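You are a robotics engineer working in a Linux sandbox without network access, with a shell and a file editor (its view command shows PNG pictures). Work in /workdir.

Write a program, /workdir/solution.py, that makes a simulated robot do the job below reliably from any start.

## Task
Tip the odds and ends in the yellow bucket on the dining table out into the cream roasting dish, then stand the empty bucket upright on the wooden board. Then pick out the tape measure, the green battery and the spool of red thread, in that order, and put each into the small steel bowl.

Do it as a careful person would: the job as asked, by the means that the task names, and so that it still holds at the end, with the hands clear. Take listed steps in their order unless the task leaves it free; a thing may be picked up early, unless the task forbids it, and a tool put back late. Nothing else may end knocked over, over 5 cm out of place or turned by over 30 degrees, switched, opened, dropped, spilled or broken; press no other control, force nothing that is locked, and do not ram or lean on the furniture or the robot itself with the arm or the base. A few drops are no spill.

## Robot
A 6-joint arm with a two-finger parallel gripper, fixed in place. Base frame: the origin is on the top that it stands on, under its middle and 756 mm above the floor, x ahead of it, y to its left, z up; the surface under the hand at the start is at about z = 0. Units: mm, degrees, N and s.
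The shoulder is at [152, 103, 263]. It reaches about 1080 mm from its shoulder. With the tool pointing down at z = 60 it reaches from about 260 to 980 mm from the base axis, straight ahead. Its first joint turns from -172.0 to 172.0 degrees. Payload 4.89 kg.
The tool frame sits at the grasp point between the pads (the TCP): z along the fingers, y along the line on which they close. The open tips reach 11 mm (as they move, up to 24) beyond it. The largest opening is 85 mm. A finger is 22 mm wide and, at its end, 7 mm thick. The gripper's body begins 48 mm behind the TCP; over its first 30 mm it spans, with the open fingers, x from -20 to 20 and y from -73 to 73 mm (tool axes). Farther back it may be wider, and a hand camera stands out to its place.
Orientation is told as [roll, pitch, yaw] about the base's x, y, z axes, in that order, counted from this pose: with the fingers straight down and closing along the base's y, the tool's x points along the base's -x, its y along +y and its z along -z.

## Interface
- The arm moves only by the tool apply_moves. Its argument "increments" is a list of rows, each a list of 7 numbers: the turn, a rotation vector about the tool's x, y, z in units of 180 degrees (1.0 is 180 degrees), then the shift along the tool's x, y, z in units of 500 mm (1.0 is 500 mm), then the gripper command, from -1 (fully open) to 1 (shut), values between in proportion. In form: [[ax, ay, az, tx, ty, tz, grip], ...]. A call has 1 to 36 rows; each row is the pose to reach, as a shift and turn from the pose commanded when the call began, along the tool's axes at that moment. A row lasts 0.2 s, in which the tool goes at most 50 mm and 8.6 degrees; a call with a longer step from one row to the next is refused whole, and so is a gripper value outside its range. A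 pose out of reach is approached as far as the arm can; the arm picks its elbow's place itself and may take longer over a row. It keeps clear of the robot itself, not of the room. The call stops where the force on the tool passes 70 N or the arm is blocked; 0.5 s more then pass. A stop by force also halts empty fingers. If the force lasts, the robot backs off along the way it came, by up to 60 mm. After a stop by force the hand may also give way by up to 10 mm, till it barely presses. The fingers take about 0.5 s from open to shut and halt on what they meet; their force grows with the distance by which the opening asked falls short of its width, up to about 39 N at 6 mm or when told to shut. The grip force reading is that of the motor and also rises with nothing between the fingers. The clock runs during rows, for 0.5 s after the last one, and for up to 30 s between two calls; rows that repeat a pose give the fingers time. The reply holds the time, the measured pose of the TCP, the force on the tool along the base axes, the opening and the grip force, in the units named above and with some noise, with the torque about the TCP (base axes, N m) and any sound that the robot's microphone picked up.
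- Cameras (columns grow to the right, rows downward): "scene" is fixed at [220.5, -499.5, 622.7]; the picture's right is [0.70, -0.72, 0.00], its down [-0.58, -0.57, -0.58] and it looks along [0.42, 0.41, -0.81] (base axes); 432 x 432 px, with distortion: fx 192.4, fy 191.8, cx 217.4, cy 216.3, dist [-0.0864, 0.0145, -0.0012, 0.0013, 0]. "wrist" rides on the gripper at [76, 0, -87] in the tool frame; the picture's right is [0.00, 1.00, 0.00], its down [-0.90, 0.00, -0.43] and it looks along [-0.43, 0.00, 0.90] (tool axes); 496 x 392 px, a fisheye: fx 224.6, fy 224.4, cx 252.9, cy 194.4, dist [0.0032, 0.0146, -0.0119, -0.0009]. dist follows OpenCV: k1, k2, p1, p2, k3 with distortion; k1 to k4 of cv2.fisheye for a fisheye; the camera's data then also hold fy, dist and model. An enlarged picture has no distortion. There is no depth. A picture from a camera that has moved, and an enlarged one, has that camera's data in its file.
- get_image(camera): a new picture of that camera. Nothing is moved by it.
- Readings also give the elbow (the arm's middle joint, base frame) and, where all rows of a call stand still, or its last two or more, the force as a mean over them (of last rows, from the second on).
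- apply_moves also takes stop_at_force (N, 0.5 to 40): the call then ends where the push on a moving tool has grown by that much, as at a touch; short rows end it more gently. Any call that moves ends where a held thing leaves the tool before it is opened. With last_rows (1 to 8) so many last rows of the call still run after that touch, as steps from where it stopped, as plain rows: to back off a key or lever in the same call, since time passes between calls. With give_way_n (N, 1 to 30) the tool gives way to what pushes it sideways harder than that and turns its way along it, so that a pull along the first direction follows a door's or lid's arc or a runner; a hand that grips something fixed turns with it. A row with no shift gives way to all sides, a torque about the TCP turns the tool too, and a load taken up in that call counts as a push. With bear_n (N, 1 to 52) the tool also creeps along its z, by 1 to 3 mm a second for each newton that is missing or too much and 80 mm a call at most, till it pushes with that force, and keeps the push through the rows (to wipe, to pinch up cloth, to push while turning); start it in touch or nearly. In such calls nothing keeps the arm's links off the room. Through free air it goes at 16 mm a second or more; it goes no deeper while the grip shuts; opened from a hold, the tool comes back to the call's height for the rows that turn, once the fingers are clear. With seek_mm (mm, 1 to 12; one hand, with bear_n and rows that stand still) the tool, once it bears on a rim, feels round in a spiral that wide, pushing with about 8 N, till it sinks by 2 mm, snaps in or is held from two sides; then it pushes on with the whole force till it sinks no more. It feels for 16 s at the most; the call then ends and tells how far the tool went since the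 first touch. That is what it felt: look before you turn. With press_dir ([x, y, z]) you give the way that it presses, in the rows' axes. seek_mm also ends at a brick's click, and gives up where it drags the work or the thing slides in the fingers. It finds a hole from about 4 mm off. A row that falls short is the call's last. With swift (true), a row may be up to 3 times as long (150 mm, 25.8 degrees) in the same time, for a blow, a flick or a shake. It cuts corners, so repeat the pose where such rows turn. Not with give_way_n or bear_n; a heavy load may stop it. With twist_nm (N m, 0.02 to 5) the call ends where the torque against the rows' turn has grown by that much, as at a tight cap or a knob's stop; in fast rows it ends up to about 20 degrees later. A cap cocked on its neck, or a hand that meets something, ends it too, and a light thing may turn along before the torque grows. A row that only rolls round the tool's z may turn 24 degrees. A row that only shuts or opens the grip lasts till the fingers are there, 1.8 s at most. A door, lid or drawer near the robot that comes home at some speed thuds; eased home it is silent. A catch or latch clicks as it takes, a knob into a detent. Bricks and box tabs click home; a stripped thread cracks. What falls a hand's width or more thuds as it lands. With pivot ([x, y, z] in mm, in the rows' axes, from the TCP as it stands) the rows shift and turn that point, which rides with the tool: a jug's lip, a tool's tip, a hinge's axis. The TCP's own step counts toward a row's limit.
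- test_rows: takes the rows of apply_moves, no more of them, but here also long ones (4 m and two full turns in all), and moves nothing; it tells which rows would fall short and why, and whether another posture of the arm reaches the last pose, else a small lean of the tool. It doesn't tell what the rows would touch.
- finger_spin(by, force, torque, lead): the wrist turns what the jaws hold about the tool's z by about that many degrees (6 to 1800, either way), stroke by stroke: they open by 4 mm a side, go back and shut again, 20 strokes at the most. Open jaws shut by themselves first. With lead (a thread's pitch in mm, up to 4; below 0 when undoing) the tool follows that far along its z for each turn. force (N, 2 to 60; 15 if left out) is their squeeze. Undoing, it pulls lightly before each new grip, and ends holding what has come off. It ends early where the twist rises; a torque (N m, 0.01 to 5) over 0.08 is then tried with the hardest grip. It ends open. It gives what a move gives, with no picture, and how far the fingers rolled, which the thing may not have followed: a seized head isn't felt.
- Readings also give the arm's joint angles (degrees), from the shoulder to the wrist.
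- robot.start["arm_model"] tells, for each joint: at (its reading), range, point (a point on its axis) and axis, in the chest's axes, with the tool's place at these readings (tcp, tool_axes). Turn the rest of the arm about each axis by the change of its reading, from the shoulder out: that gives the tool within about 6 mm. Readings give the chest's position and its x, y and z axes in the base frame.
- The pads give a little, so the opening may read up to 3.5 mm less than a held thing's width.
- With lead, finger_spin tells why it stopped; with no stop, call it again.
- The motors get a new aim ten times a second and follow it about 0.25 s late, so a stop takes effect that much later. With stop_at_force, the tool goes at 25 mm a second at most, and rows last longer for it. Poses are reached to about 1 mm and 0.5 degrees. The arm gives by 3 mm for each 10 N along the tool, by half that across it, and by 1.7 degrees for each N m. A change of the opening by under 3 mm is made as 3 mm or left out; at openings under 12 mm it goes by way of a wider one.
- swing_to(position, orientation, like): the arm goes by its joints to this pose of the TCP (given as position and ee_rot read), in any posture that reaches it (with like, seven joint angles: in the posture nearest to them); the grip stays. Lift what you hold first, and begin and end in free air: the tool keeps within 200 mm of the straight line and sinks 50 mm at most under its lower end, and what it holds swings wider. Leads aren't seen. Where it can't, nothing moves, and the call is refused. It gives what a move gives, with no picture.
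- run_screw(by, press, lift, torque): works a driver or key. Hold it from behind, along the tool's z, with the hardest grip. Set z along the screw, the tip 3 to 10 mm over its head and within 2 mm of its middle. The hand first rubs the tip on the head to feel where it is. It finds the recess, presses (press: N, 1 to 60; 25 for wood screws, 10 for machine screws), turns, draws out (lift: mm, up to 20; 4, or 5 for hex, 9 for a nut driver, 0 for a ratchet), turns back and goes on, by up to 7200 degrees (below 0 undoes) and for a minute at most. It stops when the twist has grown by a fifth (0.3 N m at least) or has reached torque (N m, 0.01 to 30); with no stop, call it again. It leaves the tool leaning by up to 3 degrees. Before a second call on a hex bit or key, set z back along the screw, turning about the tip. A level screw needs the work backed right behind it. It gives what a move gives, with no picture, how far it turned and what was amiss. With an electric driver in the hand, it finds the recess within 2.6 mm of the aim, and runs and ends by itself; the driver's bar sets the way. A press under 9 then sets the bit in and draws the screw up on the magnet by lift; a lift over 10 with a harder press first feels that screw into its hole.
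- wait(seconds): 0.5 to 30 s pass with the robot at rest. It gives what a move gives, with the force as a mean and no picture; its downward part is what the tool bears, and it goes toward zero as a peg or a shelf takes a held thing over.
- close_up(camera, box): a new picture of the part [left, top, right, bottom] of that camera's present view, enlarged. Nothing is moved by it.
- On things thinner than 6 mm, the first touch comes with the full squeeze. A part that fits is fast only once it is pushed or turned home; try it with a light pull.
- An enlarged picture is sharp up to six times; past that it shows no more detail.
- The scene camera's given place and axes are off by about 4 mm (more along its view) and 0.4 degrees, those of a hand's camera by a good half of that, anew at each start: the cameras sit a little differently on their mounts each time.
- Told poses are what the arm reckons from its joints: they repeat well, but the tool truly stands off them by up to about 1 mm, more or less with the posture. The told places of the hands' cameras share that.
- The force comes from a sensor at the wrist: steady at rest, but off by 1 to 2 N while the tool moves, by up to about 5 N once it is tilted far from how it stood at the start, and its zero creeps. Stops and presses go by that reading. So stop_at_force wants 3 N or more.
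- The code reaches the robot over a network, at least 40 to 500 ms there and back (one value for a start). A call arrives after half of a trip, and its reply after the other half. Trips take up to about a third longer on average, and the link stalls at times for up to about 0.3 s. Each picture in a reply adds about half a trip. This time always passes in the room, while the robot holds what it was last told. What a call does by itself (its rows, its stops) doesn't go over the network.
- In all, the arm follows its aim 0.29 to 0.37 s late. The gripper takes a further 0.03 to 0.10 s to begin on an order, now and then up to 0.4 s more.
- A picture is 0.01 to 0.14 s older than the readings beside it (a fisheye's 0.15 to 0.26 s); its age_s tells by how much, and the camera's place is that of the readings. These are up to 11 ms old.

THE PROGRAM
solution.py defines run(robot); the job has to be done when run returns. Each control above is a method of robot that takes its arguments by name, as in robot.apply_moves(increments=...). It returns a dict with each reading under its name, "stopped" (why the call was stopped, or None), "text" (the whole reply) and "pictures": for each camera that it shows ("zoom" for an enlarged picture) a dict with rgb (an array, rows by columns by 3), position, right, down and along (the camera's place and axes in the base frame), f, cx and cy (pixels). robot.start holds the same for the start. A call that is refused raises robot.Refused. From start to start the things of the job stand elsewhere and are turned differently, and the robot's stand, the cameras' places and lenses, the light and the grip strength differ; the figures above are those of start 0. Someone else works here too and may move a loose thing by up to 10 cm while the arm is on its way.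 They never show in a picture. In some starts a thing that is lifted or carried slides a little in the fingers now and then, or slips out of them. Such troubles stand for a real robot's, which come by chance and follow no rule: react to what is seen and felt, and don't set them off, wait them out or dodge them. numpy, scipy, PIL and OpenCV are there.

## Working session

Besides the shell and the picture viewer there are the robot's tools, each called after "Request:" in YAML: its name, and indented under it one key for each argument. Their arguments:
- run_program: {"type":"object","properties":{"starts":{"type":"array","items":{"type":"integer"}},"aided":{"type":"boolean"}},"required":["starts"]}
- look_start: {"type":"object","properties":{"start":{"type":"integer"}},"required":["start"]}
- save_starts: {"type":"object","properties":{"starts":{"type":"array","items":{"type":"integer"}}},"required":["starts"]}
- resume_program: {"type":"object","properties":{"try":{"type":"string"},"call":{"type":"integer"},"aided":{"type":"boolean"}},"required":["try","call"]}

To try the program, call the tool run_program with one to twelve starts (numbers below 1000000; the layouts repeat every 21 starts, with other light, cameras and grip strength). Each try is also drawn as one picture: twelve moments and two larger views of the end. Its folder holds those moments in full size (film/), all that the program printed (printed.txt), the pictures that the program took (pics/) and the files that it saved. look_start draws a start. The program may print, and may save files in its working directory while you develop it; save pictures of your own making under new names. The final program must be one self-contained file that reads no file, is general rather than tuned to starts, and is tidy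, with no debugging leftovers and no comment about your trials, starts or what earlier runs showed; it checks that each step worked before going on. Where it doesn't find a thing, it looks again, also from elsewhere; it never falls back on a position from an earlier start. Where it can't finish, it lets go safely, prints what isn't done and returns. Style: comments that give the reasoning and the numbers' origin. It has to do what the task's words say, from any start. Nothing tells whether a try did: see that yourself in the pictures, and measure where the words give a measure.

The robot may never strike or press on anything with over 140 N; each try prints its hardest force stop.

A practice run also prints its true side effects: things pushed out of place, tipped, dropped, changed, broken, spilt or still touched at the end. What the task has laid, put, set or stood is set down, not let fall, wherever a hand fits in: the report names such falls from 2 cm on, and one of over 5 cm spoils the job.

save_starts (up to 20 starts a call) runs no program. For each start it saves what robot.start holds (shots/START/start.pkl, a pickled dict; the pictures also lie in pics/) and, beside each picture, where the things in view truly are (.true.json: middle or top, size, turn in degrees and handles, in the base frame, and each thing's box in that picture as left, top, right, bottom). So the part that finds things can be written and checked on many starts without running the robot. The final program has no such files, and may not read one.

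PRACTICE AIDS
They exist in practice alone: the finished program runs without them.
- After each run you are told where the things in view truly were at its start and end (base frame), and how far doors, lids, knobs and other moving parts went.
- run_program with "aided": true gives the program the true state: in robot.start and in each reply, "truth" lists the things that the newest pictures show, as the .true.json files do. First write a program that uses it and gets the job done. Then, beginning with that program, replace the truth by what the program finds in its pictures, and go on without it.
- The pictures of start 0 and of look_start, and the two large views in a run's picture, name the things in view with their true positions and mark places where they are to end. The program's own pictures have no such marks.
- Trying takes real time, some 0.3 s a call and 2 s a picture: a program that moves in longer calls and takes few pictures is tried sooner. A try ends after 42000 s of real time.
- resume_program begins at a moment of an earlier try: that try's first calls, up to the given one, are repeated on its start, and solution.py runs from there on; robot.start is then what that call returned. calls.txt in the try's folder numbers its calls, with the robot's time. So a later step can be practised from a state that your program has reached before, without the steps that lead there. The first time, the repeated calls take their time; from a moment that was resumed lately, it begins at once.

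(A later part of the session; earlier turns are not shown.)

```bash
cd /workdir; ls runs | tail -20; grep -h ">> \(topple\|set_aside\|drag\)" runs/018*/log.txt | head; wc -l dev/src/*.py
```

```text
016_start13
016_start3
016_start4
016_start5
017_start12
017_start14
017_start15
017_start4
017_start6
017_start7
017_start8
017_start9
018_start14
018_start16
018_start17
018_start18
018_start19
018_start20
018_start6
018_start7
    21 dev/src/00_head.py
   241 dev/src/10_geometry.py
   251 dev/src/20_arm.py
   278 dev/src/30_plan.py
   273 dev/src/35_grasp.py
   112 dev/src/40_motion.py
    95 dev/src/50_picture.py
   153 dev/src/60_find.py
   137 dev/src/65_small.py
   535 dev/src/80_job.py
  2096 total
```

```bash
cd /workdir; cat dev/src/00_head.py dev/src/10_geometry.py dev/src/20_arm.py
```

```text
"""Tip the bucket out into the dish, stand it on the board, move three things into the bowl.

Units are mm, degrees and N, in the robot's base frame (table top at z = 0) unless a
comment says otherwise. The sizes of the things are their measured outer sizes; where
they stand is always taken from this run's pictures.
"""
import contextlib
import copy
from collections import namedtuple
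from functools import lru_cache, partial

import cv2
import numpy as np
from scipy import ndimage, optimize, spatial
from scipy.spatial.transform import Rotation


class Unfinished(Exception):
    """A step failed and could not be put right."""


# ---------------------------------------------------------------- geometry

UP = np.array([0.0, 0.0, 1.0])
FINGERS_DOWN = np.diag([-1.0, 1.0, -1.0])       # the tool's axes where ee_rot reads zero


class Pose(namedtuple("Pose", "p R")):
    """A place p and a matrix R whose columns are the axes."""

    def apply(self, points):
        return np.asarray(points) @ self.R.T + self.p

    def local(self, points):
        return (np.asarray(points) - self.p) @ self.R

    def then(self, other):
        """The pose that `other`, given in this frame, has in the outer one."""
        return Pose(self.apply(other.p), self.R @ other.R)

    def inverse(self):
        return Pose(-self.p @ self.R, self.R.T)

    def shifted(self, by):
        return Pose(self.p + by, self.R)

    @property
    def yaw(self):
        return np.degrees(np.arctan2(self.R[1, 0], self.R[0, 0]))


def turn(axis, angle):
    axis = np.asarray(axis, float)
    return Rotation.from_rotvec(axis / np.linalg.norm(axis) * np.radians(angle)).as_matrix()


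def heading(angle):
    return np.array([np.cos(np.radians(angle)), np.sin(np.radians(angle)), 0.0])


def bearing(vector):
    return np.degrees(np.arctan2(vector[1], vector[0]))


def wrap(angle):
    return (angle + 180.0) % 360.0 - 180.0


def standing(x, y, yaw=0.0, z=0.0):
    return Pose(np.array([x, y, z], float), turn(UP, yaw))


def tilt_of(pose):
    return np.degrees(np.arccos(np.clip(pose.R[2, 2], -1, 1)))


def apart(a, b):
    """Level distance between two poses."""
    return float(np.hypot(*(a.p - b.p)[:2]))


def angle_between(a, b):
    return np.degrees(np.arccos(np.clip((np.trace(a.R.T @ b.R) - 1) / 2, -1, 1)))


def blend(a, b, share):
    step = Rotation.from_matrix(a.R.T @ b.R).as_rotvec()
    return Pose(a.p + (b.p - a.p) * share, a.R @ Rotation.from_rotvec(step * share).as_matrix())


def line(a, b, count):
    return [blend(a, b, s) for s in np.linspace(0, 1, count)]


def stack(poses):
    return np.array([x.p for x in poses]), np.array([x.R for x in poses])


def ramp(values, zero, one):
    return np.clip((values - zero) / (one - zero), 0.0, 1.0)


def ring(radius, z, count=48):
    a = np.linspace(0, 2 * np.pi, count, endpoint=False)
    return np.c_[radius * np.cos(a), radius * np.sin(a), np.full(count, float(z))]


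def rounded_box(half_x, half_y, corner, z, step=12.0):
    """Points round a level rectangle with rounded corners, anticlockwise."""
    knots = []
    for k, (sx, sy) in enumerate(((1, 1), (-1, 1), (-1, -1), (1, -1))):
        middle = np.array([sx * (half_x - corner), sy * (half_y - corner), z])
        knots += [middle + corner * heading(90 * k + a) for a in (0, 22.5, 45, 67.5, 90)]
    points = []
    for a, b in zip(knots, knots[1:] + knots[:1]):
        points += list(np.linspace(a, b, int(np.linalg.norm(b - a) / step) + 1, endpoint=False))
    return np.array(points)


def box_distance(points, half_x, half_y, corner=0.0):
    """Signed level distance from a rounded rectangle about the origin (below 0 inside)."""
    d = np.abs(points[..., :2]) - [half_x - corner, half_y - corner]
    return np.linalg.norm(np.maximum(d, 0), axis=-1) + np.minimum(d.max(-1), 0) - corner


class Shape:
    """A convex body, given by points in its own frame."""

    def __init__(self, *points):
        hull = spatial.ConvexHull(np.vstack(points))
        self.corners = hull.points[hull.vertices]
        self.planes = np.unique(hull.equations.round(5), axis=0)
        self.triangles, self.normals = hull.points[hull.simplices], hull.equations[:, :3]
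        # Each edge once, with the planes of its two faces.
        face, slot = np.nonzero(hull.neighbors > np.arange(len(hull.neighbors))[:, None])
        self.sides = hull.equations[np.c_[face, hull.neighbors[face, slot]]]
        self.edges = hull.points[hull.simplices[face[:, None], (slot[:, None] + [1, 2]) % 3]]
        self.radius = np.linalg.norm(self.corners, axis=1).max()
        self.points = np.vstack([self.skin(300)[0], self.corners])

    def heights(self, pose, points):
        """The height of the body's top over these points, when it lies so; 0 beside it."""
        normals = self.planes[:, :3] @ pose.R.T
        rise = np.copysign(np.maximum(np.abs(normals[:, 2]), 1e-6), normals[:, 2])
        z = pose.p[2] - ((points - pose.p)[..., :2] @ normals[:, :2].T + self.planes[:, 3]) / rise
        top, bottom = z[..., rise > 0].min(-1), z[..., rise < 0].max(-1)
        return np.where(top > bottom, top, 0.0)

    def skin(self, count):
        """Points spread evenly over the surface, and their normals scaled by the area of each."""
        a, b, c = self.triangles.transpose(1, 0, 2)
        ends = np.cumsum(np.linalg.norm(np.cross(b - a, c - a), axis=1)) / 2
        order = np.arange(count) + 0.5
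        k = np.searchsorted(ends, order * ends[-1] / count)
        # Multiples of these two numbers (the R2 sequence) fill a square without clumps.
        u, v = np.sqrt(order[:, None] * 0.7548777 % 1), order[:, None] * 0.5698403 % 1
        return a[k] + u * ((b - a)[k] + v * (c - b)[k]), self.normals[k] * ends[-1] / count

    def outline(self, eye, count=72):
        """Points spread over the outline that is seen from `eye`, and the outward normals."""
        front = self.sides @ np.r_[eye, 1] > 0
        a, b = self.edges[front[:, 0] != front[:, 1]].transpose(1, 0, 2)
        normals = np.cross(a - eye, b - eye)
        seen = np.linalg.norm(normals, axis=1)
        normals *= (np.sign(normals @ (eye - self.corners.mean(0))) / seen)[:, None]
        ends = np.cumsum(seen)
        places = (np.arange(count) + 0.5) * ends[-1] / count
        k = np.searchsorted(ends, places)
        return b[k] + (a - b)[k] * ((ends[k] - places) / seen[k])[:, None], normals[k]


# ---------------------------------------------------------------- the things

# Bucket: origin under its middle, +x towards the spout, the handle folded down at -x.
BUCKET_HEIGHT, BUCKET_RIM, BUCKET_FOOT = 265.0, 139.0, 103.0
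HANDLE_GRIP = np.array([-146.0, 0.0, 238.0])    # a white bar, 90 long and 20 thick
BUCKET_SKIN = np.vstack([ring(BUCKET_FOOT, 0, 24), ring(111, 80, 24), ring(120, 160, 24),
                         ring(134, 235, 24), ring(BUCKET_RIM, BUCKET_HEIGHT, 24),
                         [[145, 0, BUCKET_HEIGHT], [0, 0, 0]],
                         HANDLE_GRIP + [[-10, -45, 0], [-10, 45, 0]]])
# Dish and board: origin under the middle, the long side along y.
DISH_HALF, DISH_CORNER, DISH_HEIGHT, DISH_FLOOR = (110.0, 160.0), 30.0, 60.0, 5.0
BOARD_HALF, BOARD_HEIGHT = (120.0, 150.0), 16.0
BOWL_RIM, BOWL_HEIGHT = 70.0, 61.0
# Their insides: heights against the distance from the dish's outer edge, and the bowl's radius.
DISH_SECTION = (-12, -5, 0), (DISH_FLOOR, DISH_HEIGHT, DISH_HEIGHT)
BOWL_SECTION = (30, 54, 66, BOWL_RIM), (3, 23, BOWL_HEIGHT, BOWL_HEIGHT)

# What is looked for: its name, its colour map, its shape, and the half sizes, corner radius
# and height of its top.
Large = namedtuple("Large", "name colour shape half corner top")
BUCKET = Large("bucket", "yellow",
               Shape(ring(BUCKET_FOOT, 0), ring(BUCKET_RIM + 1, 258), ring(BUCKET_RIM, 265)),
               (BUCKET_RIM, BUCKET_RIM), BUCKET_RIM, BUCKET_HEIGHT)
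DISH = Large("dish", "cream", Shape(rounded_box(*DISH_HALF, DISH_CORNER, DISH_HEIGHT - 1),
                                    rounded_box(104, 154, 24, DISH_HEIGHT - 4)),
             DISH_HALF, DISH_CORNER, DISH_HEIGHT)
BOARD = Large("board", "wood", Shape(rounded_box(*BOARD_HALF, 3, BOARD_HEIGHT - 1),
                                     rounded_box(118, 148, 3, BOARD_HEIGHT - 4)),
              BOARD_HALF, 3.0, BOARD_HEIGHT)
BOWL = Large("bowl", "steel", Shape(ring(BOWL_RIM, BOWL_HEIGHT - 1), ring(60, 58)),
             (BOWL_RIM, BOWL_RIM), BOWL_RIM, BOWL_HEIGHT)
LARGE_THINGS = (BUCKET, DISH, BOARD, BOWL)
FRUIT_BOWL = Large("fruit bowl", "teal", Shape(ring(140, 61), ring(125, 50)), (140, 140), 140, 62)

# The small things, with the origin in the middle. The tape's z stands on its faces and its
# flat side is at -y; the battery's and the spool's z is their axis. `mark` is the colour that
# gives each away, `paint` holds a colour with the points and normals of the skin that has it,
# `flange` the height and radius of the discs that hide some of that skin. `rests` are the
# attitudes in which it can lie still, `perch` how high above the floor it may do so.
Small = namedtuple("Small", "name mark shape paint flange pinches rests perch")
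# A place to grip: its middle, the line of closing, the width, by how many degrees the fingers
# may be off that line and still turn the thing square as they shut, and how far off its middle.
Pinch = namedtuple("Pinch", "middle axis width leeway slide")
ON_FACE, ON_SIDE = np.eye(3), turn([1, 0, 0], 90)


def cylinder(radius, length):
    return Shape(ring(radius, -length / 2, 24), ring(radius, length / 2, 24))


def painted(colour, shape, count, where, weight=1.0):
    points, normals = shape.skin(count)
    return colour, points[where(points)], weight * normals[where(points)]


def tape_measure():
    square = [[side * x, y, 0] for side in (1, -1)
              for x, y in ((35, -8), (35, -28), (33.5, -31.5), (30, -33))]
    case, hub = np.vstack([ring(31.5, 0, 32) + [0, 2, 0], square]), np.array([0, 2, 0])
    shape = Shape(case + 13.5 * UP, case - 13.5 * UP, ring(27, 16, 8) + hub, ring(27, -16, 8) + hub)

    def radius(points):
        return np.linalg.norm((points - hub)[:, :2], axis=1)

    # Each face has a blue disc, 50 across. It counts double, as the dark case resembles shadows.
    paint = [painted("case", shape, 500, lambda x: radius(x) > 25),
             painted("blue", shape, 700, lambda x: radius(x) < 25, 2.0)]
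    x, y, z = np.eye(3)
    return Small("tape measure", "blue", shape, paint, None,
                 [Pinch(0 * y, y, 66.5, 21, 8), Pinch(-12 * y, x, 70, 16, 8),
                  Pinch(0 * y, z, 32, 21, 13)],
                 [ON_FACE] + [ON_SIDE @ turn(z, a) for a in (0, 90, 180, 270)], 4.0)


def roller(name, colour, radius, length, sleeve, flange):
    """A round thing; `sleeve` gives the radius and length of its coloured part."""
    paint = painted(colour, cylinder(*sleeve), 300, lambda x: np.abs(x[:, 2]) < sleeve[1] / 2 - 0.1)
    across = [Pinch(0 * UP, heading(a), 2 * radius, 21, 17) for a in range(0, 180, 10)]
    # End to end it would topple out of line long before its diagonal lay between the pads.
    endwise = Pinch(0 * UP, UP, length, 0.3 * np.degrees(np.arctan(2 * radius / length)), 8)
    # The spool is nearly as thick as it is long, so lying gets two tries, a quarter turn apart.
    return Small(name, colour, cylinder(radius, length), [paint], flange, across + [endwise],
                 [ON_FACE, ON_SIDE, turn(UP, 90) @ ON_SIDE], 55.0)


TAPE = tape_measure()
BATTERY = roller("battery", "green", 7, 49, (7, 48), None)
SPOOL = roller("spool", "red", 15, 40, (12.7, 32), (16, 15))
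SMALL_THINGS = (TAPE, BATTERY, SPOOL)           # in the order that the task gives


# ---------------------------------------------------------------- the arm's shape

# Link lengths, read off robot.start["arm_model"]. The upper arm and forearm work in an
# upright plane through the first joint's axis; the offsets are sideways from that plane.
SHOULDER = np.array([60.0, 0.0, 263.0])
UPPER_ARM, FOREARM, WRIST_LINK, HAND_LENGTH = 425.0, 392.0, 100.0, 242.0
UPPER_ARM_OFFSET, FOREARM_OFFSET, WRIST_OFFSET = 138.0, 7.0, 134.0
FULL_STRETCH = 806.0                            # of 817: the elbow stays bent by 19 degrees
# The joints' ranges less 3 degrees. The fifth is kept 20 degrees from 0 and 180, where the
# wrist is singular and the fourth joint would have to whip round.
JOINT_LOW = np.array([-167.0, -92.0, 18.0, -63.0, 20.0, -172.0])
JOINT_HIGH = np.array([167.0, 109.0, 158.0, 270.0, 160.0, 172.0])
CAMERA_PLACE = np.array([76.0, 0.0, -87.0])     # tool frame
CAMERA_PITCH = 25.56                            # its view leans this far towards the fingers
MAX_GAP = 85.2

# Spheres that cover the hand, as x, y, z, radius in the tool frame: body, camera, the box
# opposite the camera, and the fingers' links. The pads are left to the finer finger model.
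HAND_SPHERES = np.array([[0, 0, -250, 44], [0, 0, -205, 44], [0, 0, -160, 44], [0, 0, -118, 44],
                         [77, 0, -100, 25], [52, 0, -118, 18], [-46, 0, -104, 25],
                         [0, 52, -86, 22], [0, -52, -86, 22], [0, 0, -75, 26]], float)
FINGER_SPHERES = np.array([[0, s * y, z, r] for s in (1, -1)
                           for y, z, r in ((58, -48, 20), (48, -18, 14), (46, 2, 12))], float)


def plane_axes(q1):
    out = np.c_[np.cos(q1), np.sin(q1), np.zeros_like(q1)]
    return out, np.cross(UP, out)


def to_posture(p, R):
    """Tool poses as postures: first joint, reach and height of the forearm's end from the
    shoulder, slope of the wrist link, fifth and sixth joint (angles in radians)."""
    wrist = p - HAND_LENGTH * R[:, :, 2] - SHOULDER
    distance = np.maximum(np.hypot(wrist[:, 0], wrist[:, 1]), WRIST_OFFSET)
    q1 = np.arctan2(wrist[:, 1], wrist[:, 0]) - np.arcsin(WRIST_OFFSET / distance)
    out, side = plane_axes(q1)
    link = np.cross(R[:, :, 2], side)
    sine = np.maximum(np.linalg.norm(link, axis=1), 1e-9)
    link /= sine[:, None]
    end = wrist - WRIST_LINK * link
    return np.c_[q1, np.sum(end * out, 1), end[:, 2],
                 np.arctan2(-link[:, 2], np.sum(link * out, 1)),
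                 np.arctan2(sine, np.sum(R[:, :, 2] * side, 1)),
                 np.arctan2(np.sum(R[:, :, 1] * link, 1), -np.sum(R[:, :, 0] * link, 1))]


def from_posture(posture):
    q1, reach, height, slope, q5, q6 = (posture[:, [k]] for k in range(6))
    out, side = plane_axes(q1[:, 0])
    link = np.cos(slope) * out - np.sin(slope) * UP
    z = np.cos(q5) * side + np.sin(q5) * np.cross(side, link)
    x = np.sin(q6) * np.cross(link, z) - np.cos(q6) * link
    p = (SHOULDER + reach * out + height * UP + WRIST_OFFSET * side + WRIST_LINK * link
         + HAND_LENGTH * z)
    return p, np.stack([x, np.cross(z, x), z], axis=2)


def joints_of(posture):
    """Joint angles in degrees, elbow up."""
    q1, reach, height, slope, q5, q6 = posture.T
    cosine = (reach ** 2 + height ** 2 - UPPER_ARM ** 2 - FOREARM ** 2) / (2 * UPPER_ARM * FOREARM)
    q3 = np.arccos(np.clip(cosine, -1, 1))
    q2 = np.arctan2(reach, height) - np.arctan2(FOREARM * np.sin(q3),
                                                UPPER_ARM + FOREARM * np.cos(q3))
    return np.degrees(np.c_[q1, q2, q3, q2 + q3 - slope, q5, q6])


def joint_room(posture):
    """Degrees left to the nearest joint limit for each posture (below 0: out of range)."""
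    q = joints_of(posture)
    return np.minimum(q - JOINT_LOW, JOINT_HIGH - q).min(1)


def arm_spheres(p, R, fingers=True):
    """Centres (poses x spheres x 3) and radii of spheres that cover the arm and the hand."""
    posture = to_posture(p, R)
    out, side = plane_axes(posture[:, 0])
    q2 = np.radians(joints_of(posture)[:, [1]])
    elbow = SHOULDER + UPPER_ARM * (np.sin(q2) * out + np.cos(q2) * UP)
    end = SHOULDER + posture[:, [1]] * out + posture[:, [2]] * UP
    # From, to, count, radius at both ends; the radii are those of the housings and tubes.
    links = ((SHOULDER + UPPER_ARM_OFFSET * side, elbow + UPPER_ARM_OFFSET * side, 12, 53, 53),
             (elbow + 150 * side, elbow + 25 * side, 5, 57, 57),
             (elbow + FOREARM_OFFSET * side, end + FOREARM_OFFSET * side, 14, 42, 41),
             (end - 12 * side, end + WRIST_OFFSET * side, 5, 43, 43),
             (end + WRIST_OFFSET * side, p - HAND_LENGTH * R[:, :, 2], 4, 44, 44))
    centres = [np.linspace(a, b, n, axis=1) for a, b, n, _, _ in links]
    radii = [np.linspace(r0, r1, n) for _, _, n, r0, r1 in links]
    hand = np.vstack([HAND_SPHERES, FINGER_SPHERES]) if fingers else HAND_SPHERES
    centres.append(p[:, None] + hand[:, :3] @ R.transpose(0, 2, 1))
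    return np.concatenate(centres, axis=1), np.concatenate(radii + [hand[:, 3]])


LINK_SPHERES = 40                               # so many of those spheres come before the hand


def can_take(p, R, spare=0.0):
    """For each tool pose, whether the joints reach it with `spare` degrees left and the hand
    keeps off the arm. Short of that the controller may swing the arm into another posture."""
    centres, radii = arm_spheres(p, R)
    links, hand = slice(0, LINK_SPHERES - 9), slice(LINK_SPHERES + 1, None)
    gaps = (np.linalg.norm(centres[:, links, None] - centres[:, None, hand], axis=-1)
            - radii[links, None] - radii[hand])
    return (joint_room(to_posture(p, R)) > spare) & (gaps.min((1, 2)) > 4)


def tip_reach(gap):
    """How far the fingertips are beyond the TCP: they swing on 57.5 mm links, which gives
    the stated 11 mm when open and 24 mm when shut."""
    return np.sqrt(57.5 ** 2 - (gap / 2 - 5.7) ** 2) - 33.0


def finger_boxes(gap):
    """The fingers and the palm as boxes (low corner, high corner) in the tool frame."""
    tip, boxes = tip_reach(gap), [([-20, -38, -95], [20, 38, -50])]
    # Half width, thickness outwards from the pad's face, and from and to behind the tip.
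    for width, thick, near, far in ((11, 7.5, 0, 7), (11, 13, 7, 40), (17, 17, 40, 47),
                                    (15, 31, 47, 66)):
        boxes.append(([-width, gap / 2, tip - far], [width, gap / 2 + thick, tip - near]))
        boxes.append(([-width, -gap / 2 - thick, tip - far], [width, -gap / 2, tip - near]))
    return np.array(boxes, float)


def box_skin(low, high, step):
    axes = [np.linspace(a, b, max(2, int(round((b - a) / step)) + 1)) for a, b in zip(low, high)]
    grid = np.stack(np.meshgrid(*axes, indexing="ij"), -1).reshape(-1, 3)
    return grid[((grid == low) | (grid == high)).any(1)]


def hand_parts(gap):
    """Points of the convex parts of the hand that its own camera sees, in the tool frame."""
    boxes = finger_boxes(gap)
    parts = [box_skin(low - 1, high + 1, 15) for low, high in boxes]
    for knuckle, side in ((parts[-2], 1), (parts[-1], -1)):
        for low, high in (([-20, 6, -75], [20, 20, -65]), ([-15, 40, -95], [15, 66, -75])):
            parts.append(np.vstack([knuckle, box_skin(low, high, 15) * [1, side, 1]]))
    return parts


# ---------------------------------------------------------------- what stands in the way

Block = namedtuple("Block", "pose half_x half_y corner bottom top")


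def post(x, y, radius, top, bottom=0.0):
    return Block(standing(x, y), radius, radius, radius, bottom, top)


# The robot's own base plate, pedestal and camera mast.
ROBOT_STAND = [Block(standing(22, -45), 136, 174, 0, 0, 110), post(60, 0, 78, 330),
               post(-76, -170, 35, 1200)]


class World:
    """Where the things are thought to be, and how far points are from them."""

    def __init__(self):
        self.bucket = self.dish = self.board = self.bowl = None
        self.others = []                        # blocks round whatever else is on the table

    def blocks(self, skip=()):
        found = self.others if "stand" in skip else ROBOT_STAND + self.others
        if self.bucket is not None and "bucket" not in skip:
            x, y, z = self.bucket.p
            grip = self.bucket.then(Pose(np.array([-145.0, 0, 0]), np.eye(3)))
            found = found + [post(x, y, 120, z + 150), post(x, y, 143, z + BUCKET_HEIGHT, z + 150),
                             Block(grip, 14, 48, 10, z + 222, z + 252)]
        if self.dish is not None and "dish" not in skip:
            found = found + [Block(self.dish, *DISH_HALF, DISH_CORNER, 0, DISH_HEIGHT)]
        if self.board is not None and "board" not in skip:
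            found = found + [Block(self.board, *BOARD_HALF, 0, 0, BOARD_HEIGHT)]
        if self.bowl is not None and "bowl" not in skip:
            found = found + [post(*self.bowl.p[:2], BOWL_RIM, BOWL_HEIGHT)]
        return found

    def in_dish(self, point):
        return box_distance(self.dish.local(point), *DISH_HALF) < 0

    def in_bowl(self, point):
        return np.hypot(*(point - self.bowl.p)[:2]) < BOWL_RIM - 8

    def vessel_at(self, point):
        return BOWL if self.in_bowl(point) else DISH if self.in_dish(point) else None

    def mouth(self, vessel):
        """Points round the inner edge of the dish's or the bowl's rim."""
        inner = np.array([*vessel.half, vessel.corner]) - 5
        return getattr(self, vessel.name).apply(rounded_box(*inner, vessel.top))

    def on_board(self, point):
        return box_distance(self.board.local(point), *BOARD_HALF) < 0

    def may_lie_at(self, point):
        """False within the bucket, the fruit bowl and the like, whose colours mislead."""
        return self.distance(point, ("table", "dish", "bowl", "board")) > 0

    def floor_at(self, point):
        """The height of the level floor under a point; in the bowl, where it is 70 across."""
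        return (DISH_FLOOR * self.in_dish(point) + BOARD_HEIGHT * self.on_board(point)
                + 11.0 * self.in_bowl(point))

    def heights(self, points):
        """The height of whatever is uppermost at these points, with dish and bowl hollow."""
        tops = [block.top * (box_distance(block.pose.local(points), block.half_x, block.half_y,
                                          block.corner) < 0)
                for block in self.blocks(("dish", "bowl"))]
        tops.append(np.interp(box_distance(self.dish.local(points), *DISH_HALF, DISH_CORNER),
                              *DISH_SECTION, right=0))
        tops.append(np.interp(np.linalg.norm(self.bowl.local(points)[..., :2], axis=-1),
                              *BOWL_SECTION, right=0))
        return np.max(tops, axis=0)

    def distance(self, points, skip=()):
        z = points[..., 2]
        best = np.full(z.shape, 1e3) if "table" in skip else z
        for block in self.blocks(skip):
            level = box_distance(block.pose.local(points), block.half_x, block.half_y, block.corner)
            upright = np.maximum(block.bottom - z, z - block.top)
            outside = np.hypot(np.maximum(level, 0), np.maximum(upright, 0))
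            best = np.minimum(best, outside + np.minimum(np.maximum(level, upright), 0))
        return best

    def arm_room(self, p, R, skip=(), fingers=True):
        """For each tool pose, the least gap between the arm and the things."""
        centres, radii = arm_spheres(p, R, fingers)
        # The upper arm's lower end sits on the pedestal, so the stand doesn't count for it.
        gaps = np.c_[self.distance(centres[:, :6], skip + ("stand",)),
                     self.distance(centres[:, 6:], skip)]
        return (gaps - radii).min(1)

    def path_room(self, poses, skip=(), fingers=True):
        """The same along a path; far below 0 where the joints can't follow it."""
        p, R = stack(poses)
        room = np.where(can_take(p, R), self.arm_room(p, R, skip, fingers), -1e3)
        jumps = np.abs(np.diff(to_posture(p, R)[:, [0, 3, 5]], axis=0)).max(1, initial=0) > np.pi / 2
        room[1:][jumps] = -1e3
        return room

    def bucket_room(self, buckets, hold, skip=()):
        """Least gap round a held bucket (to the things and to the arm's links) for each pose."""
        p, R = stack(buckets)
        room = self.distance(p[:, None] + hold.skin @ R.transpose(0, 2, 1), ("bucket",) + skip)
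        centres, radii = arm_spheres(*stack([b.then(hold.grip) for b in buckets]))
        local = (centres[:, :LINK_SPHERES] - p[:, None]) @ R
        level = np.hypot(local[..., 0], local[..., 1]) - BUCKET_RIM - 6
        upright = np.maximum(-local[..., 2], local[..., 2] - BUCKET_HEIGHT)
        links = np.hypot(np.maximum(level, 0), np.maximum(upright, 0)) - radii[:LINK_SPHERES]
        return np.minimum(room.min(1), links.min(1))
```

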